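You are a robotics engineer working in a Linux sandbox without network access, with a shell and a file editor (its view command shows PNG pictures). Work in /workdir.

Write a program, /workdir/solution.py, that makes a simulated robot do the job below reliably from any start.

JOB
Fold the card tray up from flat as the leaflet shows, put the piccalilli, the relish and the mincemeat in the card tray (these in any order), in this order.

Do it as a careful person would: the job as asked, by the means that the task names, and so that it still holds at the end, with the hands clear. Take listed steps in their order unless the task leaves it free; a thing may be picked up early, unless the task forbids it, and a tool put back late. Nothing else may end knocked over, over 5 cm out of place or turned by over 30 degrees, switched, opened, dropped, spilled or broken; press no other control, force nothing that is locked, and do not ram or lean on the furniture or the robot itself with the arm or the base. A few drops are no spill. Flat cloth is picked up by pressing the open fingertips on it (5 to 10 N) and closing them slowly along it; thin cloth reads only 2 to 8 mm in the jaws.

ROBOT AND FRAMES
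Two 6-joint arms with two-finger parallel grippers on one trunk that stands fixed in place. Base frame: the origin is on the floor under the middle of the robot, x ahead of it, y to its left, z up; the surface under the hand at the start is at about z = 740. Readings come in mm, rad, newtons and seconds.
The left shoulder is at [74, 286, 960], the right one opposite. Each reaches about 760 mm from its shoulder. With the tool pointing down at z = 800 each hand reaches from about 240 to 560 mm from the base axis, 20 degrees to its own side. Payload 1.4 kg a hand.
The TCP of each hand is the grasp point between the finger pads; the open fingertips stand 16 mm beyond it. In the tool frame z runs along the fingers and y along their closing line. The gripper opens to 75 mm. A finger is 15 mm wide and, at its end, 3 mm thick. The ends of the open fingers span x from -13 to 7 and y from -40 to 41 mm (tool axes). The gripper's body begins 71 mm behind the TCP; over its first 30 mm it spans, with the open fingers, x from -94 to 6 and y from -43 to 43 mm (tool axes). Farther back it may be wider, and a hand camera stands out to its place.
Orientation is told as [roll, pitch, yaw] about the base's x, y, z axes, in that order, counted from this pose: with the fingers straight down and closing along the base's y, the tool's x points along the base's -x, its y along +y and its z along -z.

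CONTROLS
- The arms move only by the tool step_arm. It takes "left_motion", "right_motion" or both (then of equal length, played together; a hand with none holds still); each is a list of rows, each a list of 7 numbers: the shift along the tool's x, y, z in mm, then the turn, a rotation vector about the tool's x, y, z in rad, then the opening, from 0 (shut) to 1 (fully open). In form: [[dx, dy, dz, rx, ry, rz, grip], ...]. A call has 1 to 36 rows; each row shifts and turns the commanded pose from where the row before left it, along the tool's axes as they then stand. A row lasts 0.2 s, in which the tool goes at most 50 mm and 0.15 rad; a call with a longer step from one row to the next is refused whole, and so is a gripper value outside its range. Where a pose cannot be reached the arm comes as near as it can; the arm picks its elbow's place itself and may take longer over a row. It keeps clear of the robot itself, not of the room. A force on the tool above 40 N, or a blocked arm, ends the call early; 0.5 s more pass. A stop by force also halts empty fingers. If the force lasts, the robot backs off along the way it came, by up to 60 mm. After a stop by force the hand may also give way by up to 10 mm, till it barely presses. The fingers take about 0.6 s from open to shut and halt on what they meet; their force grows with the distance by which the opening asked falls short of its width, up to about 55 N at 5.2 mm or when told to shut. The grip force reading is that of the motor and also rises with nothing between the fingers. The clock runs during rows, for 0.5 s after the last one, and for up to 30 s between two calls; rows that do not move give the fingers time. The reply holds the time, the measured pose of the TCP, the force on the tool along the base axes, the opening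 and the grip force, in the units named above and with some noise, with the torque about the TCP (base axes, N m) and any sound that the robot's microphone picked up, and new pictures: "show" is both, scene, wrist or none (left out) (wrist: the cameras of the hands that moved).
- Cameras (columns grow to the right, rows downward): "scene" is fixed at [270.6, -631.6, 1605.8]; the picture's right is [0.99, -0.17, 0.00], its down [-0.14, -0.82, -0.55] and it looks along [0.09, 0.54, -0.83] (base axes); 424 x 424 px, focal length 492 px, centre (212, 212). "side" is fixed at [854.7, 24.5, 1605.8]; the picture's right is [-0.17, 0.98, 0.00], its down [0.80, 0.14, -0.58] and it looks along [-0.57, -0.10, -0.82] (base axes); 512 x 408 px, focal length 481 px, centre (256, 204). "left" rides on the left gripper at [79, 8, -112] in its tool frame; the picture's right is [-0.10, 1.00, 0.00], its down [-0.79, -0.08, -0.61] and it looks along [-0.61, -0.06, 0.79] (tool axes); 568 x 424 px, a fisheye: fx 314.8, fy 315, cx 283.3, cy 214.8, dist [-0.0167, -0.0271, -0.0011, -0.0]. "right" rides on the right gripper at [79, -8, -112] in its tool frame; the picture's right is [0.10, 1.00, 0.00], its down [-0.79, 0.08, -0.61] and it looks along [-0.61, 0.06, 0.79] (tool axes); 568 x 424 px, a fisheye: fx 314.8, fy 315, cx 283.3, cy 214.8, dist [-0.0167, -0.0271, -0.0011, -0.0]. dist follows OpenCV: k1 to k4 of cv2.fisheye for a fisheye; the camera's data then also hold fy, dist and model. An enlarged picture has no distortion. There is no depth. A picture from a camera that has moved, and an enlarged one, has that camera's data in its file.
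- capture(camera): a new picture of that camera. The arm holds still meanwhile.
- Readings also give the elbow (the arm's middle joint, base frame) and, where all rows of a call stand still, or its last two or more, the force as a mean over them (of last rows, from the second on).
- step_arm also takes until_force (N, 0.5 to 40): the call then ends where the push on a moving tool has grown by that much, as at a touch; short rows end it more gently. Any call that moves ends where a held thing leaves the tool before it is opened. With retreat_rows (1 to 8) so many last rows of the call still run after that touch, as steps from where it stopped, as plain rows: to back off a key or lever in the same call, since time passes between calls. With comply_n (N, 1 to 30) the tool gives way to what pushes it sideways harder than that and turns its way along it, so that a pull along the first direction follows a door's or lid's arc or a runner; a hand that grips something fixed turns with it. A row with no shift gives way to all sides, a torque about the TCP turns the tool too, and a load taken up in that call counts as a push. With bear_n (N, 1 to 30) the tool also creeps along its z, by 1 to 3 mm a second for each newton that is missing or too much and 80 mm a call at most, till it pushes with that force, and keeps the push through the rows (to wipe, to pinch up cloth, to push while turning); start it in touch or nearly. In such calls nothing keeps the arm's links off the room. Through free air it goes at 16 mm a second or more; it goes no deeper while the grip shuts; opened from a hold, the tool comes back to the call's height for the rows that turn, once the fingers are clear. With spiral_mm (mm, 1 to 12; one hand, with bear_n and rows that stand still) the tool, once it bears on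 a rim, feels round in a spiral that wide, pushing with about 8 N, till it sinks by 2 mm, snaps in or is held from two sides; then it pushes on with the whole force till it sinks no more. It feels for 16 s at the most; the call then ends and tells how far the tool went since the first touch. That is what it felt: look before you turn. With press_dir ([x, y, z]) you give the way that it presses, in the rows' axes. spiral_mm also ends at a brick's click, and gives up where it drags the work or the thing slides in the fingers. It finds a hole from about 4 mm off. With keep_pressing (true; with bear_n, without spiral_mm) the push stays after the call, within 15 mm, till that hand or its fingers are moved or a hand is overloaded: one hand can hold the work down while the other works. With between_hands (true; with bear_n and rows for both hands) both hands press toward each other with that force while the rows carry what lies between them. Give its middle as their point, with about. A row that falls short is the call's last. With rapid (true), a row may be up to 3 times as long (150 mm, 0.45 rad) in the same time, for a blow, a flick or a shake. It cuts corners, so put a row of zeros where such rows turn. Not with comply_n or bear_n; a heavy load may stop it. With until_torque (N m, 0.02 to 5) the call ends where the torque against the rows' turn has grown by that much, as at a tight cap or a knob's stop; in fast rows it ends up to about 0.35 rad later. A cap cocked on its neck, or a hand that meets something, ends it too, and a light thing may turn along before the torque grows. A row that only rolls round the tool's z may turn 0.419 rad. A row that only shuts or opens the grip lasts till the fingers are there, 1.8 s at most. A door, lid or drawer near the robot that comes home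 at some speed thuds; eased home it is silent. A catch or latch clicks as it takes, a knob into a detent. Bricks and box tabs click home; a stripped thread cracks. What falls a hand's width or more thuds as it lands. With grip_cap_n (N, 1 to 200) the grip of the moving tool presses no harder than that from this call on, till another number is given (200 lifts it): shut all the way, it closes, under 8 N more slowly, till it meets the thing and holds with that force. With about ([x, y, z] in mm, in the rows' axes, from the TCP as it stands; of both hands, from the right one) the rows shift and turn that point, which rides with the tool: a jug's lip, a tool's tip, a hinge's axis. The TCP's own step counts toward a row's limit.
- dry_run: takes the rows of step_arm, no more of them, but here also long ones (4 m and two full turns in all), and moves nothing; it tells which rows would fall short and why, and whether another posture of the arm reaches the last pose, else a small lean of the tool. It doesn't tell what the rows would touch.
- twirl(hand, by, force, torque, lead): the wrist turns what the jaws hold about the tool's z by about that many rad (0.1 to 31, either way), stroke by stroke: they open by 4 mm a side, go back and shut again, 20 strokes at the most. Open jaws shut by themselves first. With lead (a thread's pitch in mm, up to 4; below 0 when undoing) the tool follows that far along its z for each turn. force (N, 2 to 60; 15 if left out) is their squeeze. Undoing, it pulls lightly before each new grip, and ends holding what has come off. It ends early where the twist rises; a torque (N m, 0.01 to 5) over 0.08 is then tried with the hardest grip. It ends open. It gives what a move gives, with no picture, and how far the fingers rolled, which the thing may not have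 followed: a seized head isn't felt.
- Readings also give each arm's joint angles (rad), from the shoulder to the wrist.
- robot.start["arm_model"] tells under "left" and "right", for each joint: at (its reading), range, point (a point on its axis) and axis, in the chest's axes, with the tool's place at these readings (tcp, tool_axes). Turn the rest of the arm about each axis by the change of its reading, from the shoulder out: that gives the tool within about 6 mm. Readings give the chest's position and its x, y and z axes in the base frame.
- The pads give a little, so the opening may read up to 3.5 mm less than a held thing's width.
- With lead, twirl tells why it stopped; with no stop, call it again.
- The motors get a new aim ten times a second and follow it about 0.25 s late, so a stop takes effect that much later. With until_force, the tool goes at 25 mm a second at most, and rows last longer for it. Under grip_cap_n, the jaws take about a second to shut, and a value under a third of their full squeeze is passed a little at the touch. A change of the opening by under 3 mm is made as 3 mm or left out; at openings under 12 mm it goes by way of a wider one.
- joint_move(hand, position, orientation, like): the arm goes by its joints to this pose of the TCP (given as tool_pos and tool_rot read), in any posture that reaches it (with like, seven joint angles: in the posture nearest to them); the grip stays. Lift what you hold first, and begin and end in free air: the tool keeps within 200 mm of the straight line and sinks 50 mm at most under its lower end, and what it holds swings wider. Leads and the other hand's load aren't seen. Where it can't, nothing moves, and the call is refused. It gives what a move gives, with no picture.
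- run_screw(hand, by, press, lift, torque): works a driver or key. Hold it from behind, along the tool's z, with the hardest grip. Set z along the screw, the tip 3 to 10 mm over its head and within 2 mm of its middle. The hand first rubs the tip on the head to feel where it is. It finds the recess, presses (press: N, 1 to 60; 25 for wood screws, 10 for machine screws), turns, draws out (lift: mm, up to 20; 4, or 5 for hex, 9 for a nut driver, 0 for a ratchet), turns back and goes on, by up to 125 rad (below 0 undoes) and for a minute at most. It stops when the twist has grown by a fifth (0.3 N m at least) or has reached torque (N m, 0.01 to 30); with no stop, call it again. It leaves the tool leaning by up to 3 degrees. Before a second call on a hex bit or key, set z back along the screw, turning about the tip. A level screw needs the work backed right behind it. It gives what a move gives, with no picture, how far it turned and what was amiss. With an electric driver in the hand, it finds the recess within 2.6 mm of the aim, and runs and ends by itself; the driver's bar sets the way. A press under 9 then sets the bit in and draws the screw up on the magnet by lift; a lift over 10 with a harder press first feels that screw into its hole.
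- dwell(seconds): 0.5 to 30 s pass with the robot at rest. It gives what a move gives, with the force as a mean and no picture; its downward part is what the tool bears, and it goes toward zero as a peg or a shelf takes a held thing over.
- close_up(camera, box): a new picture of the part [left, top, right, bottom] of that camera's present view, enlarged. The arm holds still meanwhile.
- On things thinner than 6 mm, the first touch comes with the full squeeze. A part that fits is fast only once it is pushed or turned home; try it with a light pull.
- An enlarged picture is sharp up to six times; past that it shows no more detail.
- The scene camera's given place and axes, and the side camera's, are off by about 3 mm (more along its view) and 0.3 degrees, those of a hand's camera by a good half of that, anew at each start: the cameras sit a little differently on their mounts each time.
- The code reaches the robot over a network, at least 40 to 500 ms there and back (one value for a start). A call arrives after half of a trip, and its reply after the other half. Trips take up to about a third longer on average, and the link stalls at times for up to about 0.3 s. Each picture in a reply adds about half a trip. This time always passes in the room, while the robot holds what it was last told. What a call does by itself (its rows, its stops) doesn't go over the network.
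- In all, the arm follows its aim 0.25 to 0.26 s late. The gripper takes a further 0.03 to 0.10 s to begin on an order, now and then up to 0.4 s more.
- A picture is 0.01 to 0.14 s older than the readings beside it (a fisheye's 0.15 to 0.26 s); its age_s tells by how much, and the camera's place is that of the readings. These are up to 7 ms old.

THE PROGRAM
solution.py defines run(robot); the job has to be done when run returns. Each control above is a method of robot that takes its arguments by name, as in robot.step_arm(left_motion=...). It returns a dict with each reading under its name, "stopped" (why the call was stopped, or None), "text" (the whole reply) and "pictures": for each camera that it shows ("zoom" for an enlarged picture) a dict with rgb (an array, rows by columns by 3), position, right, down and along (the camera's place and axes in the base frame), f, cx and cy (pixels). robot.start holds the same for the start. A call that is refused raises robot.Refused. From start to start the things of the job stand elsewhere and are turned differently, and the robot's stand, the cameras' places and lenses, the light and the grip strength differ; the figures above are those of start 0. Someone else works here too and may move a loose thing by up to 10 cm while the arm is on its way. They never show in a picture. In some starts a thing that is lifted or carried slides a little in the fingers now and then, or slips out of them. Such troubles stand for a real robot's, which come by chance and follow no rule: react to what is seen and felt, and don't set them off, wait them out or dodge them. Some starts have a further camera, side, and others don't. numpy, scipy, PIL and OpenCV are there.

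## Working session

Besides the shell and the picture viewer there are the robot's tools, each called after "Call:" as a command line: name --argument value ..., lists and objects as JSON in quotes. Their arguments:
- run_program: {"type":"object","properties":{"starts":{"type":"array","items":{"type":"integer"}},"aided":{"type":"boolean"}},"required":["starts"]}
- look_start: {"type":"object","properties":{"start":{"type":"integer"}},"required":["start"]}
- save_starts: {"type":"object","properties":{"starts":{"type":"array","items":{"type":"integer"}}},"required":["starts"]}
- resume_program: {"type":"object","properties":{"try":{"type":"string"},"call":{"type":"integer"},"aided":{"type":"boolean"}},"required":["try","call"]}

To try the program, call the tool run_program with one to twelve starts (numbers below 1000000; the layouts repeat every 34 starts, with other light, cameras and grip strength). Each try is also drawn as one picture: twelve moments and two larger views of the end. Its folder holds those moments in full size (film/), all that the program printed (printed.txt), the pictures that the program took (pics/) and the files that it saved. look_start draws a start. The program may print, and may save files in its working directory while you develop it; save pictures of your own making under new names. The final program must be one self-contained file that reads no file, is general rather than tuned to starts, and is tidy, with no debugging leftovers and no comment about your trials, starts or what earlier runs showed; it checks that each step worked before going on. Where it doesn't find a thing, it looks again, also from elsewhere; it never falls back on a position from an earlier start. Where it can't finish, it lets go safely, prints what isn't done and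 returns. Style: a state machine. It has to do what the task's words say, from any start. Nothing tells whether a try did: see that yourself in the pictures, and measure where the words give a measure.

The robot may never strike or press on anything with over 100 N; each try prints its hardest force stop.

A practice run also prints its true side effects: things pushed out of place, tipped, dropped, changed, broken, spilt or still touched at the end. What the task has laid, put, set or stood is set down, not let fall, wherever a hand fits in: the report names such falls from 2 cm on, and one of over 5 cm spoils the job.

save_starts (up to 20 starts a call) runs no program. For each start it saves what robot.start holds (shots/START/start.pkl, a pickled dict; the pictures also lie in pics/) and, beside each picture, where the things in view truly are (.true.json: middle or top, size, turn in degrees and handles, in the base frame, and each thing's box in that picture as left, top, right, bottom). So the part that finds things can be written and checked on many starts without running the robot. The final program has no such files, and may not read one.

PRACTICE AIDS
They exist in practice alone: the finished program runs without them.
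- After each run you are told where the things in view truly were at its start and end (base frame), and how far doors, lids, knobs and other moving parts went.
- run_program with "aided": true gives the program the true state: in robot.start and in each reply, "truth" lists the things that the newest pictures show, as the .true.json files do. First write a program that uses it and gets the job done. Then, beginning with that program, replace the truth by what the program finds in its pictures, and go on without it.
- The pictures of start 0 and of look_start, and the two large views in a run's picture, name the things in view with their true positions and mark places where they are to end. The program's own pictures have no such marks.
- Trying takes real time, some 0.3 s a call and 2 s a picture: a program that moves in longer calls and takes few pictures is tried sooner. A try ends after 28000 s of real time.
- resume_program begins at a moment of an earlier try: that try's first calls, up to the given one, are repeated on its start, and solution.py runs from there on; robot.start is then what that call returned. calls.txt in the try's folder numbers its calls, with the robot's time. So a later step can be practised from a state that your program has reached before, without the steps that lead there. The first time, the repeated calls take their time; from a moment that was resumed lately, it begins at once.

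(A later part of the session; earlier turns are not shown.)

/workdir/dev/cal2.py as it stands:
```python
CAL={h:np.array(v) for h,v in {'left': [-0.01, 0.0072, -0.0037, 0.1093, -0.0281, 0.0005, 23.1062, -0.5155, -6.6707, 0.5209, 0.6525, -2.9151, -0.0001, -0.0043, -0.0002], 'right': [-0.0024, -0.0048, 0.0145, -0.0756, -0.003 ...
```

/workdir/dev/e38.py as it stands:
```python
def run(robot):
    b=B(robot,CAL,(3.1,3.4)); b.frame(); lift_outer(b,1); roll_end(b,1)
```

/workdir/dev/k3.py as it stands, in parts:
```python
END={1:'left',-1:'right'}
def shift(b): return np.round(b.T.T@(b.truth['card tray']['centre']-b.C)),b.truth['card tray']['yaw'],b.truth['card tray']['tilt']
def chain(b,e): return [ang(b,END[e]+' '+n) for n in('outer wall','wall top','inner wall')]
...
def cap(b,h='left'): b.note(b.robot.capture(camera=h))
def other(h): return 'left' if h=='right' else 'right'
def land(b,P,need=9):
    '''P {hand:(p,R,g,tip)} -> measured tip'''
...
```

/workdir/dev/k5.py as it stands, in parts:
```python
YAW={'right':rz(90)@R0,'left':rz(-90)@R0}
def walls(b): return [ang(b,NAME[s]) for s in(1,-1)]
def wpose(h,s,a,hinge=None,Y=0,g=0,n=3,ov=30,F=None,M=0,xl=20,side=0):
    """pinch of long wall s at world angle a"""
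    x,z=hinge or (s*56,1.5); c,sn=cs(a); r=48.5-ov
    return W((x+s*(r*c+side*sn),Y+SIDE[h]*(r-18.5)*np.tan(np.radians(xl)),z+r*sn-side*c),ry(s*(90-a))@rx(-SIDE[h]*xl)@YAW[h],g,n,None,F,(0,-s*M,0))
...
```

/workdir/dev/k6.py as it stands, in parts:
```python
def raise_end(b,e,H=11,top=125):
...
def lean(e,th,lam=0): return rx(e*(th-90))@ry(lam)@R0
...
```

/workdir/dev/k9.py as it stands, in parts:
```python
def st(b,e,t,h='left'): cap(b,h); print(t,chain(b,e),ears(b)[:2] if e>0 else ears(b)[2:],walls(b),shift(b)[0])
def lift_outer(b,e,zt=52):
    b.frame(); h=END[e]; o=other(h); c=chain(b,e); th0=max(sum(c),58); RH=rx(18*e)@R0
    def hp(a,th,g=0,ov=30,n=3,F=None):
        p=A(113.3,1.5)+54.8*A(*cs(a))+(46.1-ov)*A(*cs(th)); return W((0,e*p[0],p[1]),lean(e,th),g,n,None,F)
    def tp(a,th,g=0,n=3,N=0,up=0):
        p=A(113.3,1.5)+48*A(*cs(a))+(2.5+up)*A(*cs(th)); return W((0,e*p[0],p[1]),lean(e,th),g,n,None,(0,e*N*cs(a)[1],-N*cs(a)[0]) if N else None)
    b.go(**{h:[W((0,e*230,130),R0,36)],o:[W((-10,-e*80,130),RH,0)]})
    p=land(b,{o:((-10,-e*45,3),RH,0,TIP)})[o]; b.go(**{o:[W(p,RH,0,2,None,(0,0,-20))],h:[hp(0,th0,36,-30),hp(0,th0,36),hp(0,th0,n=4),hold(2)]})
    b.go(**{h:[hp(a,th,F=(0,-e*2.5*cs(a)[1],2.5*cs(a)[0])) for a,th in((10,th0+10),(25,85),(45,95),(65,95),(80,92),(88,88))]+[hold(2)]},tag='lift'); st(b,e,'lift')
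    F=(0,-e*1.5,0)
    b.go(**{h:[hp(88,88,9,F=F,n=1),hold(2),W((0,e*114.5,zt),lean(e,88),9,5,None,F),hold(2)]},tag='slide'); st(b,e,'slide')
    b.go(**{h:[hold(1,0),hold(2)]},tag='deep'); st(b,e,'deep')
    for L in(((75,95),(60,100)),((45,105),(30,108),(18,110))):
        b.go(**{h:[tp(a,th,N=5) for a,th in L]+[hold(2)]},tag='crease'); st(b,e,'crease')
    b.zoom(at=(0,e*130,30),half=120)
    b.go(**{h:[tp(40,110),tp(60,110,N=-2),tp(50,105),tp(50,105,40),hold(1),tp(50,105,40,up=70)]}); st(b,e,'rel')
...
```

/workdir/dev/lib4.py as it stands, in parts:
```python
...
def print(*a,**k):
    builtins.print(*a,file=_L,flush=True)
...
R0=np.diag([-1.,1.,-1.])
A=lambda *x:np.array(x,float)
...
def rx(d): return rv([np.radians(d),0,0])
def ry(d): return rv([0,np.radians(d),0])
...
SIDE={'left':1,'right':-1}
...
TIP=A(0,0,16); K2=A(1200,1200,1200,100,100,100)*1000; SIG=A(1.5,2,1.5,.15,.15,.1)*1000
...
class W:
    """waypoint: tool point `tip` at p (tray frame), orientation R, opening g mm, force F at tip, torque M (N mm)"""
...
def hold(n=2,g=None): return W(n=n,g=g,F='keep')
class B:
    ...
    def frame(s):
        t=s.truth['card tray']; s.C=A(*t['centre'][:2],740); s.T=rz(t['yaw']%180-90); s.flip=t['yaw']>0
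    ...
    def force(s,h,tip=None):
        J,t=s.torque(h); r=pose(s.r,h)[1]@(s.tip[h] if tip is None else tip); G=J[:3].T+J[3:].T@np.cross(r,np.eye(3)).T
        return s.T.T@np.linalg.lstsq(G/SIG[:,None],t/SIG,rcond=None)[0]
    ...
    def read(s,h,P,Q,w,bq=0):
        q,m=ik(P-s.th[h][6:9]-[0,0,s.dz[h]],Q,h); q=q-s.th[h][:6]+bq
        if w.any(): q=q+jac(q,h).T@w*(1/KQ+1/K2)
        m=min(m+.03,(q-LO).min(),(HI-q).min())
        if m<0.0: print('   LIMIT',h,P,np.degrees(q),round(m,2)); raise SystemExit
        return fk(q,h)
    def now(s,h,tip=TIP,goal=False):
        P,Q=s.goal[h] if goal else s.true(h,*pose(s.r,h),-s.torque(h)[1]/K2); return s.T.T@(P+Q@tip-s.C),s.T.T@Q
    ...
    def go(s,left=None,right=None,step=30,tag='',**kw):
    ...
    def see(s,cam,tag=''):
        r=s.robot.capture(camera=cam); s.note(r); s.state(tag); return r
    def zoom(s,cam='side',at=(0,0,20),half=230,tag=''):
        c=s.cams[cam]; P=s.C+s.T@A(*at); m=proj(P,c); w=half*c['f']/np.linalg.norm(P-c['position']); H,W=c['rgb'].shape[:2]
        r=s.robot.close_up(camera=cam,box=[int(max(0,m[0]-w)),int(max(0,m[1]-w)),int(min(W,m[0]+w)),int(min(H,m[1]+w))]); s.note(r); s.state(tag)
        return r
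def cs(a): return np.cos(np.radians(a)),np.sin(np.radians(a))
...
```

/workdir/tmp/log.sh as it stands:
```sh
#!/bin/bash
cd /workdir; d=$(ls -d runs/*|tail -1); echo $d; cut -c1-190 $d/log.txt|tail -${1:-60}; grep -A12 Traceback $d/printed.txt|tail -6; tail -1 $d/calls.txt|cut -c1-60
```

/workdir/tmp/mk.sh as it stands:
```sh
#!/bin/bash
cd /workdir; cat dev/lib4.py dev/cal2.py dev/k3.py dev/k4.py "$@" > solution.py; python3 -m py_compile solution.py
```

```bash
cd /workdir; tmp/log.sh 70 | grep -v "^pinch [lr]"; ls $(ls -d runs/*|tail -1)/pics | grep .png | tr '\n' ' '
```

```text
runs/062_start2
land ('r', array([-14.4, -46.1,   2.3]), 9, -15)
lift l p [  2.4 115.4  74.4] e [ 2.4 -0.4  2.1] ea [ 0.2 -0.6 -0.3] F [-2.8 -2.1 -0.5] w 2.0 gf 52.9 
lift [85.7, -0.8, 3.5] [88.0, 88.0] [73.9, 72.6] [0. 0. 1.]
slide l p [ -3.2 117.1  56.1] e [-3.2  2.6  4.1] ea [ 0.9  0.7 -0.4] F [ 3.5 -3.9 -1.9] w 8.2 gf 0.7 
slide [81.9, 0.4, 15.2] [86.7, 86.5] [73.9, 72.4] [0. 0. 1.]
deep l p [ -0.  115.9  56.5] e [-0.   1.4  4.5] ea [ 0.6 -0.  -0.3] F [-0.2 -2.2 -3.5] w 2.2 gf 29.7 
deep [85.3, -2.5, 5.8] [87.9, 87.8] [73.9, 72.4] [0. 0. 1.]
crease l p [ -5.7 147.8  47.3] e [-5.7 10.9  1.7] ea [ 2.8  1.4 -0.5] F [ 6.2 -0.5  0.9] w 2.0 gf 53.7 
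crease [54.2, 3.1, 45.0] [78.4, 84.5] [73.9, 72.4] [0. 0. 1.]
crease l p [ -4.5 164.3  23. ] e [-4.5  6.2  4.3] ea [ 1.6  1.1 -0.6] F [ 5.6 -2.5 -4.2] w 2.0 gf 53.3 
crease [19.3, 19.7, 71.6] [78.4, 84.5] [73.9, 72.4] [0. 0. 1.]
  ==  fw=72 bw=74 rfe=83 rbe=77 riw=45 rwt=2 lfe=84 lbe=78 liw=72 low=19 lwt=20 [0. 0. 1.] 74.0 0
rel [43.8, 7.3, 38.2] [78.4, 84.5] [73.9, 72.4] [0. 0. 1.]
push l p [ 0.6 91.6 76.9] e [ 0.6 -3.4  4.9] ea [-0.6 -0.1 -0.2] F [ 0.4 -2.  -1.6] w 50.0 gf 0.2 
push [79.3, 10.0, 56.2] [85.7, 85.5] [73.1, 72.2] [0. 0. 1.]
over l p [-4.5 84.7 51.1] e [-4.5  2.7  0.1] ea [ 1.2  1.1 -0.4] F [ 7.7 -0.3 -2.6] w 42.5 gf 0.3 
over [77.4, 15.0, 94.9] [85.0, 84.8] [73.1, 72.2] [0. 0. 1.]
down l p [-1.1 81.4 47. ] e [-1.1 -2.6  7. ] ea [-1.2  0.3 -0.2] F [ 2.4 -1.2 -6.5] w 38.0 gf 8.6 
down [84.5, 8.0, 102.3] [87.6, 95.3] [73.1, 73.0] [0. 0. 1.]
down l p [-1.3 81.  44.3] e [-1.3 -9.  14.3] ea [-2.8  0.6 -0.2] F [  3.2  -0.5 -15.6] w 31.8 gf 23.6 
down [92.9, 1.3, 109.3] [99.0, 106.9] [73.0, 76.0] [0. 0. 1.]
down l p [-1.1 86.2 42.7] e [ -1.1 -10.8  19.7] ea [-3.6  0.6 -0.2] F [  2.6  -2.2 -22.6] w 28.5 gf 42.1 
down [92.1, -3.9, 118.9] [96.2, 100.8] [73.0, 76.7] [0. 0. 1.]
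down l p [-0.7 95.2 39.8] e [-0.7 -7.8 20.8] ea [-2.3  0.7 -0.2] F [  2.5  -2.4 -25.5] w 20.5 gf 44.1 
down [90.2, 12.0, 121.9] [89.7, 89.9] [74.1, 75.3] [0. 0. 1.]
sq l p [  0.1 103.9  38.8] e [ 0.1 -6.1 20.8] ea [-2.1  0.4 -0.4] F [  1.2  -2.6 -23.9] w 18.0 gf 43.0 
sq [89.8, 22.0, 119.2] [89.5, 89.5] [75.5, 76.2] [0. 0. 1.]
  ==  fw=76 bw=76 rfe=83 rbe=77 riw=45 rwt=2 lfe=90 lbe=90 liw=119 low=90 lwt=23 [0. 0. 1.] 74.0 0
rel [51.5, 8.9, 68.1] [78.4, 84.5] [76.1, 72.9] [0. 0. 1.]
137 302.7 s capture
135_right.png 137_scene.png 138_side.png 144_left.png 146_left.png 148_left.png 150_left.png 152_left.png 153_zoom.png 156_left.png 158_left.png 160_left.png 162_left.png 164_left.png 167_left.png 169_left.png 171_left.png 172_zoom.png 174_left.png 
```

```bash
cd /workdir; python3 - <<'E'
s=open('dev/k9.py').read()
s=s.replace("""    b.go(**{h:[hp(88,88,9,F=F,n=1),hold(2),W((0,e*114.5,zt),lean(e,88),9,5,None,F),hold(2)]},tag='slide'); st(b,e,'slide')
""","""    z=zt-3; b.go(**{h:[hp(88,88,9,F=F,n=1),hold(2),W((0,e*114.5,z),lean(e,88),9,5,None,F),hold(1)]},tag='slide')
    for i in range(3):
        d=b.now(h)[0][2]-zt
        if d<.7: break
        z-=d; b.go(**{h:[W((0,e*114.5,z),lean(e,88),9,2,None,F),hold(1)]},tag='slide')
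    st(b,e,'slide')
""").replace("zt=52","zt=51").replace("b.go(**{h:[hold(1,0),hold(2)]},tag='deep')","b.go(**{h:[W((0,e*114.5,zt),lean(e,88),9,1,None,F),hold(1,0),hold(2)]},tag='deep')")
open('dev/k9.py','w').write(s)
E
tmp/mk.sh dev/k5.py dev/k6.py dev/k7.py dev/k9.py dev/e38.py
```

```text
(no output)
```

Call:
resume_program --try "060_start2" --call 101 --aided true

```text
start 2: the program ran to its end; ended at 304 s after 37 calls; force stops 0; side effects: fete tray is still touched; picture: runs/063_start2/film.png
truly, at the start (base frame, mm): card tray middle [433.0, -54.0, 741.0], turned 94.0 degrees; piccalilli middle [446.0, 307.0, 775.0], turned -116.0 degrees; card tray inside top [429.0, -54.0, 743.0], turned 94.0 degrees; relish middle [494.0, -391.0, 775.0], turned -99.0 degrees; mincemeat middle [315.0, -364.0, 775.0], turned -59.0 degrees; card tray right back ear middle [345.0, 75.0, 741.0], turned to -0.0 degrees (shut 90.0, open 0.0); card tray back wall middle [353.0, -60.0, 741.0], turned to -0.0 degrees (shut 90.0, open 0.0); card tray right outer wall middle [424.0, 83.0, 741.0], turned to 0.0 degrees (shut 90.0, open 0.0); card tray right wall top middle [422.0, 110.0, 741.0], turned to -0.0 degrees (shut 90.0, open 0.0); card tray right inner wall middle [420.0, 137.0, 741.0], turned to -0.0 degrees (shut 90.0, open 0.0); card tray left back ear middle [363.0, -194.0, 741.0], turned to 0.0 degrees (shut 90.0, open 0.0); card tray left inner wall middle [446.0, -245.0, 741.0], turned to -0.0 degrees (shut 90.0, open 0.0); card tray right front ear middle [503.0, 85.0, 741.0], turned to 0.0 degrees (shut 90.0, open 0.0); card tray left wall top middle [445.0, -219.0, 741.0], turned to -0.0 degrees (shut 90.0, open 0.0);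 card tray left outer wall middle [443.0, -191.0, 741.0], turned to 0.0 degrees (shut 90.0, open 0.0); card tray front wall middle [514.0, -49.0, 741.0], turned to -0.0 degrees (shut 90.0, open 0.0)
truly, at the end (base frame, mm): card tray middle [374.0, -41.0, 741.0], turned 74.0 degrees; piccalilli middle [446.0, 307.0, 775.0], turned -116.0 degrees; card tray inside top [370.0, -40.0, 743.0], turned 74.0 degrees; relish middle [494.0, -391.0, 775.0], turned -99.0 degrees; mincemeat middle [315.0, -364.0, 775.0], turned -59.0 degrees; card tray right inner wall middle [416.0, 103.0, 790.0], turned to 35.1 degrees (shut 90.0, open 0.0); card tray left back ear middle [304.0, -138.0, 771.0], turned to 83.4 degrees (shut 90.0, open 0.0); card tray back wall middle [313.0, -23.0, 764.0], turned to 71.5 degrees (shut 90.0, open 0.0); card tray left front ear middle [379.0, -163.0, 769.0], turned to 77.4 degrees (shut 90.0, open 0.0); card tray right back ear middle [367.0, 78.0, 771.0], turned to 84.5 degrees (shut 90.0, open 0.0); card tray right front ear middle [443.0, 58.0, 769.0], turned to 78.4 degrees (shut 90.0, open 0.0); card tray front wall middle [434.0, -59.0, 765.0], turned to 76.1 degrees (shut 90.0, open 0.0); card tray left outer wall middle [336.0, -173.0, 742.0], turned to 0.0 degrees (shut 90.0, open 0.0); card tray right wall top middle [418.0, 110.0, 765.0], turned to 50.9 degrees (shut 90.0, open 0.0); card tray right outer wall middle [412.0, 89.0, 751.0], turned to 24.1 degrees (shut 90.0, open 0.0); card tray left wall top middle [328.0, -200.0, 742.0], turned to 1.5 degrees (shut 90.0, open 0.0)
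truly, parts that move: card tray right back ear turns from 90 (shut) to 0 (open) degrees: -0 at the start, -0 to 97.9 on the way, 84.5 at the end; card tray back wall turns from 90 (shut) to 0 (open) degrees: -0 at the start, -0 to 72.9 on the way, 71.5 at the end; card tray right outer wall turns from 90 (shut) to 0 (open) degrees: 0 at the start, 0 to 85.2 on the way, 24.1 at the end; card tray right wall top turns from 90 (shut) to 0 (open) degrees: -0 at the start, -0.8 to 100.3 on the way, 50.9 at the end; card tray right inner wall turns from 90 (shut) to 0 (open) degrees: -0 at the start, -0 to 73.4 on the way, 35.1 at the end; card tray left back ear turns from 90 (shut) to 0 (open) degrees: 0 at the start, 0 to 83.4 on the way, 83.4 at the end; card tray left inner wall turns from 90 (shut) to 0 (open) degrees: -0 at the start, -0 to 45.2 on the way, 45.2 at the end; card tray right front ear turns from 90 (shut) to 0 (open) degrees: 0 at the start, 0 to 98.8 on the way, 78.4 at the end
```

```bash
cd /workdir; tmp/log.sh 70 | grep -v "^pinch [lr]"; ls $(ls -d runs/*|tail -1)/pics | grep .png | tr '\n' ' '
```

```text
runs/063_start2
land ('r', array([-13.7, -44.1,   2.6]), 9, -14)
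lift l p [  6.5 114.8  75.4] e [ 6.5 -1.   3.1] ea [ 0.5 -1.5 -0.2] F [-5.9 -1.8 -4. ] w 2.0 gf 53.1 
lift [85.2, -0.8, 4.5] [87.9, 87.8] [73.9, 72.6] [0. 0. 1.]
slide l p [ -0.  117.1  52.7] e [-0.   2.6  4.7] ea [ 1.  -0.1 -0.4] F [ 0.7 -3.1 -3.6] w 8.5 gf 0.9 
slide l p [ -0.6 117.2  50.5] e [-0.6  2.7  4.2] ea [ 1.1  0.  -0.4] F [ 1.2 -4.  -3. ] w 8.5 gf 0.8 
slide [81.4, 0.2, 16.4] [86.5, 86.3] [73.8, 72.3] [0. 0. 1.]
deep l p [  5.4 114.1  51.2] e [ 5.4 -0.4  0.2] ea [ 0.3 -1.2 -0.2] F [-5.8  0.2  0.5] w 2.2 gf 53.4 
deep [85.1, 0.1, 4.0] [87.8, 87.7] [73.8, 72.2] [0. 0. 1.]
crease l p [ -3.1 139.3  45.5] e [-3.1  2.5 -0.1] ea [ 0.6  0.9 -0.1] F [3.9 2.9 0.1] w 2.5 gf 52.6 
crease [60.2, 35.0, 6.0] [78.5, 84.5] [73.8, 72.2] [-0.  1.  1.]
crease l p [ -0.4 158.8  20.9] e [-0.4  0.7  2.2] ea [ 0.2  0.2 -0.3] F [ 0.9 -0.1 -3.2] w 2.5 gf 52.7 
crease [21.0, 83.6, 6.2] [78.4, 84.5] [73.8, 72.2] [-0.  1.  1.]
  ==  fw=72 bw=74 rfe=83 rbe=77 riw=45 rwt=2 lfe=84 lbe=78 liw=6 low=21 lwt=84 [-0.  1.  1.] 74.0 0
rel [44.9, 44.7, 23.5] [78.4, 84.5] [73.5, 72.2] [-0.  1.  1.]
push l p [-1.6 91.3 77. ] e [-1.6 -3.7  5. ] ea [-0.9  0.5 -0.3] F [ 3.1 -1.4 -1.3] w 49.0 gf 0.2 
push [48.8, 52.4, 42.2] [78.4, 84.5] [73.5, 72.2] [-0.  1.  1.]
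over l p [ -1.3 106.4  45.9] e [-1.3 24.4 -5.1] ea [ 7.2  0.1 -0.3] F [  2.5 -12.2  -8.7] w 44.8 gf 2.5 
over [17.6, 100.3, 21.7] [67.8, 84.5] [80.2, 72.2] [-0.  1.  1.]
down l p [-5.1 97.1 36.8] e [-5.1 13.1 -3.2] ea [ 3.6  0.6 -1.2] F [ 4.9 -3.5 -3.3] w 37.2 gf 0.4 
down [16.9, 93.7, 61.3] [98.0, 97.5] [77.1, 72.2] [-0.  1.  1.]
down l p [-1.  97.4 30. ] e [-1.   7.4 -0. ] ea [ 2.3 -0.2 -0.8] F [-3.  -0.4 -3.6] w 28.5 gf 0.3 
down [16.7, 92.1, 67.8] [98.8, 97.9] [80.1, 72.2] [-0.  1.  1.]
down l p [ -9.2 103.1  26.8] e [-9.2  6.1  3.8] ea [ 1.7  2.  -1.1] F [ 4.8 -2.8 -5. ] w 20.0 gf 0.0 
down [16.2, 88.1, 71.1] [97.3, 96.2] [83.0, 72.0] [-0.  1.  1.]
down l p [ -7.3 104.1  25.5] e [-7.3  1.1  6.5] ea [ 0.2  1.6 -0.6] F [ 0.3 -0.6 -5.9] w 13.0 gf 0.6 
down [13.2, 87.0, 73.4] [94.7, 93.4] [85.4, 71.7] [-0.  1.  1.]
sq l p [-13.1 111.6  24.9] e [-13.1   1.6   6.9] ea [ 0.2  3.1 -0.1] F [ 6.5 -2.  -4.8] w 2.0 gf 52.7 
sq [24.1, 53.5, 37.4] [88.7, 89.1] [85.3, 71.5] [-0.  1.  1.]
  ==  fw=72 bw=85 rfe=83 rbe=77 riw=45 rwt=2 lfe=89 lbe=89 liw=37 low=24 lwt=54 [-0.  1.  1.] 74.0 0
rel [24.1, 50.9, 35.1] [78.4, 84.5] [76.1, 71.5] [-0.  1.  1.]
138 303.3 s capture
136_right.png 138_scene.png 139_side.png 145_left.png 148_left.png 150_left.png 152_left.png 154_left.png 156_zoom.png 158_left.png 160_left.png 162_left.png 165_left.png 167_left.png 169_left.png 171_left.png 173_left.png 174_zoom.png 176_left.png 
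```

```bash
cd /workdir; sed -n 112,124p runs/063_start2/calls.txt | cut -c1-40 | tr '\n' ';'
cat > dev/e39.py <<'E'
def roll_end(b,e):
    h=END[e]; o=other(h)
    def op(u,z,L,w,F=None,n=3): return W((0,e*u,z),rx(-e*L)@R0,w,n,A(0,e*w/2,16),None if F is None else (0,e*F[0],F[1]))
    b.go(**{h:[op(200,90,50,75),op(185,50,50,75),op(150,21,50,75),op(135,27,50,75,(-1.5,0)),op(121,37,48,75,(-2.5,0)),hold(1)]},tag='push'); st(b,e,'push')
    for u,z,L,w,F in((121,38,38,52,(-2,-1)),(120,36,20,47,(-1,-3)),(119,32,5,39,(0,-3)),(117,24,0,26,(0,-2)),(116,19,0,15,(0,-1))):
        r=b.go(**{h:[op(u,z,L,w,F),hold(1)]},tag='down'); st(b,e,'down')
    r=b.go(**{h:[W((0,e*110,18),R0,0,4),hold(3)]},tag='sq'); st(b,e,'sq'); b.zoom(at=(0,e*110,30),half=120)
    b.go(**{h:[W((0,e*110,18),R0,30,4),hold(1),W((0,e*110,90),R0,30,4)]}); st(b,e,'rel')
def run(robot):
    b=B(robot,CAL,(3.1,3.4)); b.frame(); roll_end(b,1)
E
tmp/mk.sh dev/k5.py dev/k6.py dev/k7.py dev/k9.py dev/e39.py
```

```text
112 264.9 s capture;113 266.9 s step_arm;114 267.2 s capture;115 269.9 s step_arm;116 270.2 s capture;117 273.4 s step_arm;118 273.7 s capture;119 274.2 s close_up;120 279.0 s step_arm;121 279.4 s capture;122 284.4 s step_arm;123 284.8 s capture;124 287.2 s step_arm;
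```

Call:
resume_program --try "063_start2" --call 121 --aided true

```text
start 2: the program ran to its end; ended at 306 s after 20 calls; force stops 0; side effects: fete tray is still touched; picture: runs/064_start2/film.png
truly, at the start (base frame, mm): card tray middle [433.0, -54.0, 741.0], turned 94.0 degrees; piccalilli middle [446.0, 307.0, 775.0], turned -116.0 degrees; card tray inside top [429.0, -54.0, 743.0], turned 94.0 degrees; relish middle [494.0, -391.0, 775.0], turned -99.0 degrees; mincemeat middle [315.0, -364.0, 775.0], turned -59.0 degrees; card tray right back ear middle [345.0, 75.0, 741.0], turned to -0.0 degrees (shut 90.0, open 0.0); card tray back wall middle [353.0, -60.0, 741.0], turned to -0.0 degrees (shut 90.0, open 0.0); card tray right outer wall middle [424.0, 83.0, 741.0], turned to 0.0 degrees (shut 90.0, open 0.0); card tray right wall top middle [422.0, 110.0, 741.0], turned to -0.0 degrees (shut 90.0, open 0.0); card tray right inner wall middle [420.0, 137.0, 741.0], turned to -0.0 degrees (shut 90.0, open 0.0); card tray left back ear middle [363.0, -194.0, 741.0], turned to 0.0 degrees (shut 90.0, open 0.0); card tray left inner wall middle [446.0, -245.0, 741.0], turned to -0.0 degrees (shut 90.0, open 0.0); card tray right front ear middle [503.0, 85.0, 741.0], turned to 0.0 degrees (shut 90.0, open 0.0); card tray left wall top middle [445.0, -219.0, 741.0], turned to -0.0 degrees (shut 90.0, open 0.0); card tray left outer wall middle [443.0, -191.0, 741.0], turned to 0.0 degrees (shut 90.0, open 0.0); card tray front wall middle [514.0, -49.0, 741.0], turned to -0.0 degrees (shut 90.0, open 0.0)
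truly, at the end (base frame, mm): card tray middle [374.0, -41.0, 741.0], turned 74.0 degrees; piccalilli middle [446.0, 307.0, 775.0], turned -116.0 degrees; card tray inside top [371.0, -40.0, 743.0], turned 74.0 degrees; relish middle [494.0, -391.0, 775.0], turned -99.0 degrees; mincemeat middle [315.0, -364.0, 775.0], turned -59.0 degrees; card tray right inner wall middle [408.0, 75.0, 795.0], turned to 62.0 degrees (shut 90.0, open 0.0); card tray left back ear middle [305.0, -139.0, 770.0], turned to 83.4 degrees (shut 90.0, open 0.0); card tray right wall top middle [414.0, 96.0, 782.0], turned to 44.7 degrees (shut 90.0, open 0.0); card tray back wall middle [313.0, -24.0, 765.0], turned to 72.9 degrees (shut 90.0, open 0.0); card tray left front ear middle [380.0, -163.0, 769.0], turned to 77.4 degrees (shut 90.0, open 0.0); card tray right back ear middle [367.0, 77.0, 770.0], turned to 84.5 degrees (shut 90.0, open 0.0); card tray right front ear middle [443.0, 58.0, 769.0], turned to 78.4 degrees (shut 90.0, open 0.0); card tray right outer wall middle [410.0, 82.0, 760.0], turned to 51.2 degrees (shut 90.0, open 0.0); card tray front wall middle [434.0, -59.0, 765.0], turned to 76.1 degrees (shut 90.0, open 0.0); card tray left outer wall middle [336.0, -174.0, 742.0], turned to 0.0 degrees (shut 90.0, open 0.0); card tray left wall top middle [329.0, -200.0, 742.0], turned to 1.5 degrees (shut 90.0, open 0.0)
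truly, parts that move: card tray right back ear turns from 90 (shut) to 0 (open) degrees: -0 at the start, -0 to 89.3 on the way, 84.5 at the end; card tray back wall turns from 90 (shut) to 0 (open) degrees: -0 at the start, -0 to 76.2 on the way, 72.9 at the end; card tray right outer wall turns from 90 (shut) to 0 (open) degrees: 0 at the start, 0 to 89.3 on the way, 51.2 at the end; card tray right wall top turns from 90 (shut) to 0 (open) degrees: -0 at the start, -0.8 to 83.7 on the way, 44.7 at the end; card tray right inner wall turns from 90 (shut) to 0 (open) degrees: -0 at the start, -0 to 113.1 on the way, 62 at the end; card tray left back ear turns from 90 (shut) to 0 (open) degrees: 0 at the start, 0 to 83.4 on the way, 83.4 at the end; card tray left inner wall turns from 90 (shut) to 0 (open) degrees: -0 at the start, -0 to 45.2 on the way, 45.2 at the end; card tray right front ear turns from 90 (shut) to 0 (open) degrees: 0 at the start, 0 to 89.3 on the way, 78.4 at the end
```

```bash
cd /workdir; tmp/log.sh 70 | grep -v "^pinch [lr]"; ls $(ls -d runs/*|tail -1)/pics | grep .png | tr '\n' ' '
```

```text
runs/064_start2
push l p [  1.9 119.1  37.2] e [ 1.9 -1.9  0.2] ea [-0.4 -0.5  0.1] F [-4.2 -3.1  3.6] w 75.0 gf 0.1 
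push [81.5, 44.6, 23.8] [86.5, 86.3] [73.0, 72.1] [0. 0. 1.]
down l p [  0.5 117.7  38.8] e [ 0.5 -3.3  0.8] ea [-0.8 -0.1 -0.2] F [-2.5 -2.   1.2] w 51.5 gf 0.4 
down [83.1, 43.0, 29.5] [87.0, 86.9] [73.0, 72.0] [0. 0. 1.]
down l p [ -2.5 117.7  35.3] e [-2.5 -2.3 -0.7] ea [-0.4  0.4  0. ] F [ 1.4 -1.   0.3] w 48.5 gf 0.7 
down [80.1, 51.9, 52.1] [85.9, 85.9] [73.0, 72.0] [0. 0. 1.]
down l p [ -6.8 117.1  35.8] e [-6.8 -1.9  3.8] ea [-0.7  1.4  0.1] F [ 6.9 -1.7 -4.9] w 39.0 gf 0.3 
down [86.0, 36.2, 83.0] [88.1, 88.2] [73.0, 72.4] [0. 0. 1.]
down l p [ -4.6 113.8  35. ] e [-4.6 -3.2 11. ] ea [-1.4  1.6 -0.1] F [  4.5  -2.2 -13.7] w 27.2 gf 7.3 
down [88.6, 32.0, 101.6] [89.1, 89.1] [73.6, 73.3] [0. 0. 1.]
down l p [  0.1 107.7  35.3] e [ 0.1 -8.3 16.3] ea [-2.2  0.2 -0. ] F [ -0.8   0.9 -20.9] w 22.2 gf 47.3 
down [89.2, 29.4, 110.5] [89.3, 89.2] [74.6, 74.4] [0. 0. 1.]
sq l p [  0.4 102.1  35.5] e [ 0.4 -7.9 17.5] ea [-1.9  0.1 -0.1] F [ -1.4  -0.9 -21.1] w 19.5 gf 44.7 
sq [89.3, 32.0, 113.0] [89.3, 89.3] [76.1, 75.9] [0. 0. 1.]
  ==  fw=76 bw=76 rfe=83 rbe=77 rwt=2 lfe=89 lbe=89 liw=113 low=89 lwt=33 [0. 0. 1.] 74.0 0
rel [51.2, 44.7, 62.0] [78.4, 84.5] [76.1, 72.9] [0. 0. 1.]
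141 306.2 s capture
159_left.png 161_scene.png 162_side.png 164_left.png 166_left.png 168_left.png 170_left.png 173_left.png 175_left.png 177_left.png 178_zoom.png 180_left.png 
```

```bash
cd /workdir
cat > dev/k10.py <<'E'
def raise_wall(b,s,e=1,goal=158):
    b.frame(); h=END[e]; o=other(h); c=chain(b,e); th=sum(c); t=np.cumsum(c); H=A(113.3,1.5)+48*A(*cs(t[0]))+6.8*A(*cs(t[1]))
    rho,lam,aw,top=(-58,0,80,135) if s>0 else (28,-32,48,133)
    piv=A(-s*105,0,0) if s>0 else A(57,0,0)
    def hp(ov=30,g=0,r=0,n=3,th=th):
        p=H+(46.1-ov)*A(*cs(th)); P=A((30-ov)*np.tan(np.radians(lam)),e*p[0],p[1])
        return W(piv+ry(r)@(P-piv)+[0,0,2*(r!=0)],ry(r)@lean(e,th,lam),g,n)
    b.go(**{h:[hp(-40,36),hp(0,36),hp(30,36),hp(n=4),hold(2)]})
    hinge=lambda r:(piv+ry(r)@(A(s*56.5,0,1.5)-piv))[[0,2]].tolist(); Y=-e*15
    sd=30*np.sin(np.radians(aw-abs(rho)))
    wp=lambda *a,**k:wpose(o,s,*a,Y=Y,**{'ov':22,**k})
    b.go(**{h:[hp(r=rho*k/4) for k in(1,2,3,4)]+[hold(1)]})
    b.go(**{o:[wp(aw,hinge(rho),ov=-35,g=70,side=sd),wp(aw,hinge(rho),g=70,side=sd),wp(aw,hinge(rho),n=6),hold(2)]},tag='pinch'); cap(b,h); print('pinch',walls(b),*shift(b))
    b.go(**{h:[hp(g=36,r=rho),hold(1),hp(-30,36,r=rho),W((0,e*260,170),R0)]})
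    b.go(**{o:[wp(aw+(95-aw)*k/4,hinge(rho*(1-k/4)),M=50*k) for k in(1,2,3,4)]+[wp(a,M=220,F=(0,0,-4),n=4) for a in(115,top)]+[hold(2)]},tag='over'); cap(b,h); print('over',walls(b),*shift(b))
    L=33; xl=20; fy=s*SIDE[o]; up=b.now(o,A(7,fy*1.5,16))[0]; R=lambda L:ry(-s*L)@rx(-SIDE[o]*xl)@YAW[o]
    w0=(up[2]-4.6)/cs(L)[1]; an=s*up[0]-w0*cs(L)[0]; ca,sa=cs(180-goal); w1=(1.5-3.1*ca+(56.5-an)*sa)/(cs(L)[1]*ca+cs(L)[0]*sa); print('up',up,w0,an,w1)
    anchor=lambda w,n,F=-18:W((s*an,up[1],4.6),R(L),w,n,A(7,-fy*w/2,16),(0,0,F))
    b.go(**{o:[W(up,R(top-90+(L-top+90)*k/4),w0*k/4+2*(k<4),2,A(7,fy*w0*k/8,16),(0,0,-6)) for k in(1,2,3,4)]+[anchor(w0,2),hold(1)]},tag='anchor'); cap(b,h); print('anchor',walls(b),*shift(b))
    b.go(**{o:[anchor((w0+w1)/2,3),anchor(w1,3),hold(4)]},tag='press'); cap(b,h); print('press',walls(b),*shift(b)); b.zoom(half=160)
    b.go(**{o:[anchor(35,3),anchor(50,3),anchor(72,3),anchor(72,2,-1),W((s*(an-25),up[1],55),R(L),72,2,A(7,-fy*36,16)),W((0,-e*200,150),YAW[o])]}); cap(b,h); print('rel',walls(b),chain(b,e),*shift(b))
E
cat > dev/e40.py <<'E'
def run(robot):
    b=B(robot,CAL,(3.1,3.4)); b.frame()
    raise_end(b,-1); b.go(right=[W((0,-200,200),YAW['right'])],left=[W((0,220,150),R0)])
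    raise_wall(b,1); raise_wall(b,-1); b.zoom()
E
tmp/mk.sh dev/k5.py dev/k6.py dev/k7.py dev/k9.py dev/k10.py dev/e40.py
```

```text
(no output)
```

Call:
resume_program --try "056_start2" --call 27 --aided true

```text
start 2: the program ran to its end; ended at 136 s after 28 calls; force stops 0; side effects: fete tray right inner is still touched; picture: runs/065_start2/film.png
truly, at the start (base frame, mm): card tray middle [433.0, -54.0, 741.0], turned 94.0 degrees; piccalilli middle [446.0, 307.0, 775.0], turned -116.0 degrees; card tray inside top [429.0, -54.0, 743.0], turned 94.0 degrees; relish middle [494.0, -391.0, 775.0], turned -99.0 degrees; mincemeat middle [315.0, -364.0, 775.0], turned -59.0 degrees; card tray right back ear middle [345.0, 75.0, 741.0], turned to -0.0 degrees (shut 90.0, open 0.0); card tray back wall middle [353.0, -60.0, 741.0], turned to -0.0 degrees (shut 90.0, open 0.0); card tray right outer wall middle [424.0, 83.0, 741.0], turned to 0.0 degrees (shut 90.0, open 0.0); card tray right wall top middle [422.0, 110.0, 741.0], turned to -0.0 degrees (shut 90.0, open 0.0); card tray right inner wall middle [420.0, 137.0, 741.0], turned to -0.0 degrees (shut 90.0, open 0.0); card tray left back ear middle [363.0, -194.0, 741.0], turned to 0.0 degrees (shut 90.0, open 0.0); card tray left inner wall middle [446.0, -245.0, 741.0], turned to -0.0 degrees (shut 90.0, open 0.0); card tray right front ear middle [503.0, 85.0, 741.0], turned to 0.0 degrees (shut 90.0, open 0.0); card tray left wall top middle [445.0, -219.0, 741.0], turned to -0.0 degrees (shut 90.0, open 0.0); card tray left outer wall middle [443.0, -191.0, 741.0], turned to 0.0 degrees (shut 90.0, open 0.0); card tray front wall middle [514.0, -49.0, 741.0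], turned to -0.0 degrees (shut 90.0, open 0.0)
truly, at the end (base frame, mm): card tray middle [345.0, -32.0, 770.0], turned 71.0 degrees; piccalilli middle [446.0, 307.0, 775.0], turned -116.0 degrees; card tray inside top [342.0, -31.0, 773.0], turned 71.0 degrees; relish middle [494.0, -391.0, 775.0], turned -99.0 degrees; mincemeat middle [315.0, -364.0, 775.0], turned -59.0 degrees; card tray right inner wall middle [411.0, 134.0, 791.0], turned to 60.9 degrees (shut 90.0, open 0.0); card tray right wall top middle [398.0, 124.0, 772.0], turned to 1.3 degrees (shut 90.0, open 0.0); card tray right outer wall middle [389.0, 98.0, 772.0], turned to 0.8 degrees (shut 90.0, open 0.0); card tray right front ear middle [451.0, 74.0, 761.0], turned to 0.0 degrees (shut 90.0, open 0.0); card tray right back ear middle [321.0, 117.0, 808.0], turned to 0.0 degrees (shut 90.0, open 0.0); card tray back wall middle [277.0, -10.0, 807.0], turned to 1.1 degrees (shut 90.0, open 0.0); card tray left back ear middle [236.0, -138.0, 805.0], turned to 0.0 degrees (shut 90.0, open 0.0); card tray left outer wall middle [301.0, -163.0, 768.0], turned to 0.1 degrees (shut 90.0, open 0.0); card tray left wall top middle [293.0, -188.0, 769.0], turned to 17.9 degrees (shut 90.0, open 0.0); card tray left inner wall middle [289.0, -214.0, 776.0], turned to 1.1 degrees (shut 90.0, open 0.0); card tray front wall middle [409.0, -54.0, 760.0], turned to 70.5 degrees (shut 90.0, open 0.0)
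truly, parts that move: card tray right back ear turns from 90 (shut) to 0 (open) degrees: -0 at the start, -0 to -0 on the way, 0 at the end; card tray back wall turns from 90 (shut) to 0 (open) degrees: -0 at the start, -0 to 2.2 on the way, 1.1 at the end; card tray right outer wall turns from 90 (shut) to 0 (open) degrees: 0 at the start, -2.7 to 0.8 on the way, 0.8 at the end; card tray right wall top turns from 90 (shut) to 0 (open) degrees: -0 at the start, -0 to 2.4 on the way, 1.3 at the end; card tray right inner wall turns from 90 (shut) to 0 (open) degrees: -0 at the start, -0 to 65.3 on the way, 60.9 at the end; card tray left back ear turns from 90 (shut) to 0 (open) degrees: 0 at the start, 0 to 0 on the way, 0 at the end; card tray left inner wall turns from 90 (shut) to 0 (open) degrees: -0 at the start, -0 to 1.1 on the way, 1.1 at the end; card tray right front ear turns from 90 (shut) to 0 (open) degrees: 0 at the start, 0 to 0 on the way, 0 at the end
```

```bash
cd /workdir; tmp/log.sh 70; ls $(ls -d runs/*|tail -1)/pics | grep zoom.png | tr '\n' ' '
```

```text
runs/065_start2
land ('r', array([  -1.1, -222.3,   -1.7]), 9, -21) ('l', array([ 3.8, 94.9,  3.1]), 9, -10)
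top 3.093664286586602 [-0.0, 18.0, 1.0] [  -0.1 -158.2   33.4] [ 3.   3.4 -1.6] [2. 6. 1.] 71.0 0
rel [-0.0, 18.0, 1.0] [2. 6. 1.] 71.0 0
pinch r p [-13.6 -16.6 163.7] e [ 2.4  1.3 -0.2] ea [ 0.3 -0.1 -0.5] F [-3.8 -3.7 -1.4] w 3.8 gf 12.0 
pinch [17.4, 1.4] [-54.   0.  89.] 70.0 58
over r p [ 35.  -16.2  23.4] e [-2.2  1.7  3.2] ea [0.9 0.2 0.3] F [ 1.5 -0.3 -6.7] w 2.8 gf 7.0 
over [133.6, 1.2] [-5.  2.  1.] 72.0 0
up [ 37.8 -22.8  22.7] 33.205465038180286 9.970152084290486 19.60090069071826
anchor r p [ 12.  -29.6   5.4] e [ 2.  -6.8  0.8] ea [-1.2 -0.9 -0.3] F [ -3.7   0.6 -16.9] w 32.2 gf 0.1 
anchor [88.0, 1.1] [-37.  -1.   1.] 72.0 0
press r p [ 11.5 -28.8   6.3] e [ 1.6 -6.   1.7] ea [-0.8 -0.8 -0.4] F [ -4.   -0.3 -17. ] w 21.0 gf 0.0 
press [101.8, 1.1] [-39.  -1.   1.] 72.0 0
  ==  fw=1 bw=102 riw=1 rwt=18 liw=62 lwt=2 [-39.  -1.   1.] 72.0 0
rel [70.8, 1.1] [0.1, 2.2, 61.5] [-39.  -1.   1.] 72.0 0
pinch r p [-94.9 -55.8 114.9] e [-34.7 -37.8  40.6] ea [-2.6  2.4 -0.2] F [-0.7  0.6 -2.3] w 68.8 gf 0.2 
  TEXT ["right hand out of reach, approached as far as the arm can: row 8 (row 8: the arm would meet the robot's body; short by 17.0 mm and 0.07 rad)"]
55 135.4 s step_arm
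069_zoom.png 
```

```bash
cd /workdir
python3 - <<'E'
s=open('dev/k10.py').read()
i=s.index("    L=33; xl=20")
s=s[:i]+'''    b.go(**{o:[wp(x,n=3) for x in(110,82)]+[hold(1)]}); t=b.now(o)[0]; dx=t[0]-s*(56.5+26.5*cs(82)[0]); print('dx',dx,shift(b))
    b.go(**{o:[wp(82,(s*56.5+dx,1.5),g=40,n=2),hold(1)]}); press_wall(b,s,o,dx,t[1],goal)
    b.go(**{o:[W((0,-e*200,150),YAW[o])]})
def press_wall(b,s,o,dx,Y,goal=158,an=13,xl=10,L=35):
    fy=s*SIDE[o]; R=lambda L:ry(-s*L)@rx(-SIDE[o]*xl)@YAW[o]
    ca,sa=cs(180-goal); w1=(1.5-3.2*ca+(56.5-an)*sa)/(cs(L)[1]*ca+cs(L)[0]*sa)
    def anchor(w,L,n=3,F=(0,-18),z=0,x=0): return W((s*(an+x)+dx,Y,3+3*cs(L)[1]+z),R(L),w,n,A(7,-fy*w/2,16),F and (-s*F[0],0,F[1]))
    b.go(**{o:[anchor(75,8,3,None,18),anchor(75,15,2,None,8),anchor(75,15,3,None,-9),hold(1)]}); p=b.now(o,b.tip[o])[0]; print('landed',p,b.force(o))
    b.go(**{o:[anchor(75,15,2),anchor(66,24,3,(2,-20)),anchor(52,L,4,(3,-20)),hold(1)]},tag='a1'); cap(b,other(o)); print('a1',walls(b),*shift(b))
    b.go(**{o:[anchor(36,L,4,(3,-20)),anchor(w1,L,5,(1,-22)),hold(4)]},tag='press'); cap(b,other(o)); print('press',w1,walls(b),*shift(b)); b.zoom(half=160)
    b.go(**{o:[anchor(40,L),anchor(60,L-5),anchor(75,20),anchor(75,20,2,None,3),anchor(75,15,2,None,55,-8)]}); cap(b,other(o)); print('rel',walls(b),*shift(b))
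def raise_end(b,e,H=13):
    b.frame(); h=END[e]; o=other(h); w=42; tip=A(1,e*w/2,16)
    def wk(u,z,ph,F=None,n=3): return W((0,e*u,z),rx(e*ph)@R0,w,n,tip,None if F is None else (0,e*F[0],F[1]))
    def ho(z,F=None,n=3): return W((*p[:2],z),R0,0,n,None,F)
    b.go(**{h:[W((0,e*200,110),R0,w)],o:[W((0,-e*95,110),R0,0)]})
    L=land(b,{h:((0,e*221,0),rx(-6*e)@R0,w,tip),o:((0,-e*95,3),R0,0,TIP)}); p,q=L[o],L[h]; z0=q[2]
    b.go(**{h:[wk(e*q[1],z0,-6,(0,-6),2),wk(214,z0,-6,(-H,-6),5),hold()],o:[ho(p[2],(0,0,-20),2),ho(p[2],(0,e*H*.5,-20),5),hold()]})
    du=e*b.now(h,tip)[0][1]-214.2
    if du<-12: print('missed',du); raise SystemExit
    def arc(th,n=3):
        c,s=cs(th); N=np.interp(th,[25,55],[H,8]); T=np.interp(th,[0,15,60],[1,1.5,2]); r=50
        return wk(214.2-r+r*c+du,z0+r*s,np.interp(th,[0,20,35,55],[-6,8,5,-6]),(-N*c-T*s,-N*s+T*c),n)
    b.go(**{h:[arc(t) for t in(7,15,25,35,45,55)]+[hold(1)]}); cap(b,o); print('mid',du,chain(b,e),b.now(h,tip)[0],b.force(h),*shift(b))
    b.go(**{h:[wk(180+du,38,-12,(-5,-2)),wk(165+du,34,-8,(-4,-1)),wk(150+du,32,0,(-4,-1)),hold(2)]}); cap(b,o); print('top',chain(b,e),b.now(h,tip)[0],b.force(h),*shift(b))
    b.go(**{h:[wk(165+du,36,0),wk(185+du,42,0),wk(200+du,75,0),wk(200,110,0)],o:[hold(6),ho(p[2],None,2),ho(60),W((0,-e*200,130))]}); b.see('side','rel'); print('rel',chain(b,e),*shift(b))
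'''
open('dev/k10.py','w').write(s)
E
tmp/mk.sh dev/k5.py dev/k6.py dev/k7.py dev/k9.py dev/k10.py dev/e40.py
```

```text
(no output)
```

Call:
resume_program --try "056_start2" --call 27 --aided true

```text
start 2: the program ran to its end; ended at 180 s after 50 calls; force stops 0; side effects: none; picture: runs/066_start2/film.png
truly, at the start (base frame, mm): card tray middle [433.0, -54.0, 741.0], turned 94.0 degrees; piccalilli middle [446.0, 307.0, 775.0], turned -116.0 degrees; card tray inside top [429.0, -54.0, 743.0], turned 94.0 degrees; relish middle [494.0, -391.0, 775.0], turned -99.0 degrees; mincemeat middle [315.0, -364.0, 775.0], turned -59.0 degrees; card tray right back ear middle [345.0, 75.0, 741.0], turned to -0.0 degrees (shut 90.0, open 0.0); card tray back wall middle [353.0, -60.0, 741.0], turned to -0.0 degrees (shut 90.0, open 0.0); card tray right outer wall middle [424.0, 83.0, 741.0], turned to 0.0 degrees (shut 90.0, open 0.0); card tray right wall top middle [422.0, 110.0, 741.0], turned to -0.0 degrees (shut 90.0, open 0.0); card tray right inner wall middle [420.0, 137.0, 741.0], turned to -0.0 degrees (shut 90.0, open 0.0); card tray left back ear middle [363.0, -194.0, 741.0], turned to 0.0 degrees (shut 90.0, open 0.0); card tray left inner wall middle [446.0, -245.0, 741.0], turned to -0.0 degrees (shut 90.0, open 0.0); card tray right front ear middle [503.0, 85.0, 741.0], turned to 0.0 degrees (shut 90.0, open 0.0); card tray left wall top middle [445.0, -219.0, 741.0], turned to -0.0 degrees (shut 90.0, open 0.0); card tray left outer wall middle [443.0, -191.0, 741.0], turned to 0.0 degrees (shut 90.0, open 0.0); card tray front wall middle [514.0, -49.0, 741.0], turned to -0.0 degrees (shut 90.0, open 0.0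)
truly, at the end (base frame, mm): card tray middle [374.0, -36.0, 741.0], turned 71.0 degrees; piccalilli middle [446.0, 307.0, 775.0], turned -116.0 degrees; card tray inside top [370.0, -35.0, 743.0], turned 71.0 degrees; relish middle [494.0, -391.0, 775.0], turned -99.0 degrees; mincemeat middle [315.0, -364.0, 775.0], turned -59.0 degrees; card tray left inner wall middle [313.0, -214.0, 755.0], turned to 29.3 degrees (shut 90.0, open 0.0); card tray left back ear middle [272.0, -143.0, 764.0], turned to -2.7 degrees (shut 90.0, open 0.0); card tray left wall top middle [320.0, -192.0, 742.0], turned to 2.9 degrees (shut 90.0, open 0.0); card tray left front ear middle [389.0, -184.0, 764.0], turned to -4.3 degrees (shut 90.0, open 0.0); card tray left outer wall middle [329.0, -166.0, 742.0], turned to 0.4 degrees (shut 90.0, open 0.0); card tray right inner wall middle [432.0, 133.0, 763.0], turned to 60.2 degrees (shut 90.0, open 0.0); card tray right wall top middle [428.0, 120.0, 742.0], turned to 1.4 degrees (shut 90.0, open 0.0); card tray right back ear middle [359.0, 111.0, 764.0], turned to -2.7 degrees (shut 90.0, open 0.0); card tray right front ear middle [476.0, 71.0, 764.0], turned to -4.3 degrees (shut 90.0, open 0.0); card tray right outer wall middle [419.0, 94.0, 742.0], turned to 0.2 degrees (shut 90.0, open 0.0); card tray back wall middle [317.0, -17.0, 765.0], turned to 80.3 degrees (shut 90.0, open 0.0)
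truly, parts that move: card tray right back ear turns from 90 (shut) to 0 (open) degrees: -0 at the start, -18.1 to 0.1 on the way, -2.7 at the end; card tray back wall turns from 90 (shut) to 0 (open) degrees: -0 at the start, -0 to 142.8 on the way, 80.3 at the end; card tray right outer wall turns from 90 (shut) to 0 (open) degrees: 0 at the start, -3.1 to 3 on the way, 0.2 at the end; card tray right wall top turns from 90 (shut) to 0 (open) degrees: -0 at the start, -0 to 2.4 on the way, 1.4 at the end; card tray right inner wall turns from 90 (shut) to 0 (open) degrees: -0 at the start, -0 to 66.6 on the way, 60.2 at the end; card tray left back ear turns from 90 (shut) to 0 (open) degrees: 0 at the start, -18.1 to 0 on the way, -2.7 at the end; card tray left inner wall turns from 90 (shut) to 0 (open) degrees: -0 at the start, -0.1 to 60.3 on the way, 29.3 at the end; card tray right front ear turns from 90 (shut) to 0 (open) degrees: 0 at the start, -20.4 to 0 on the way, -4.3 at the end
```

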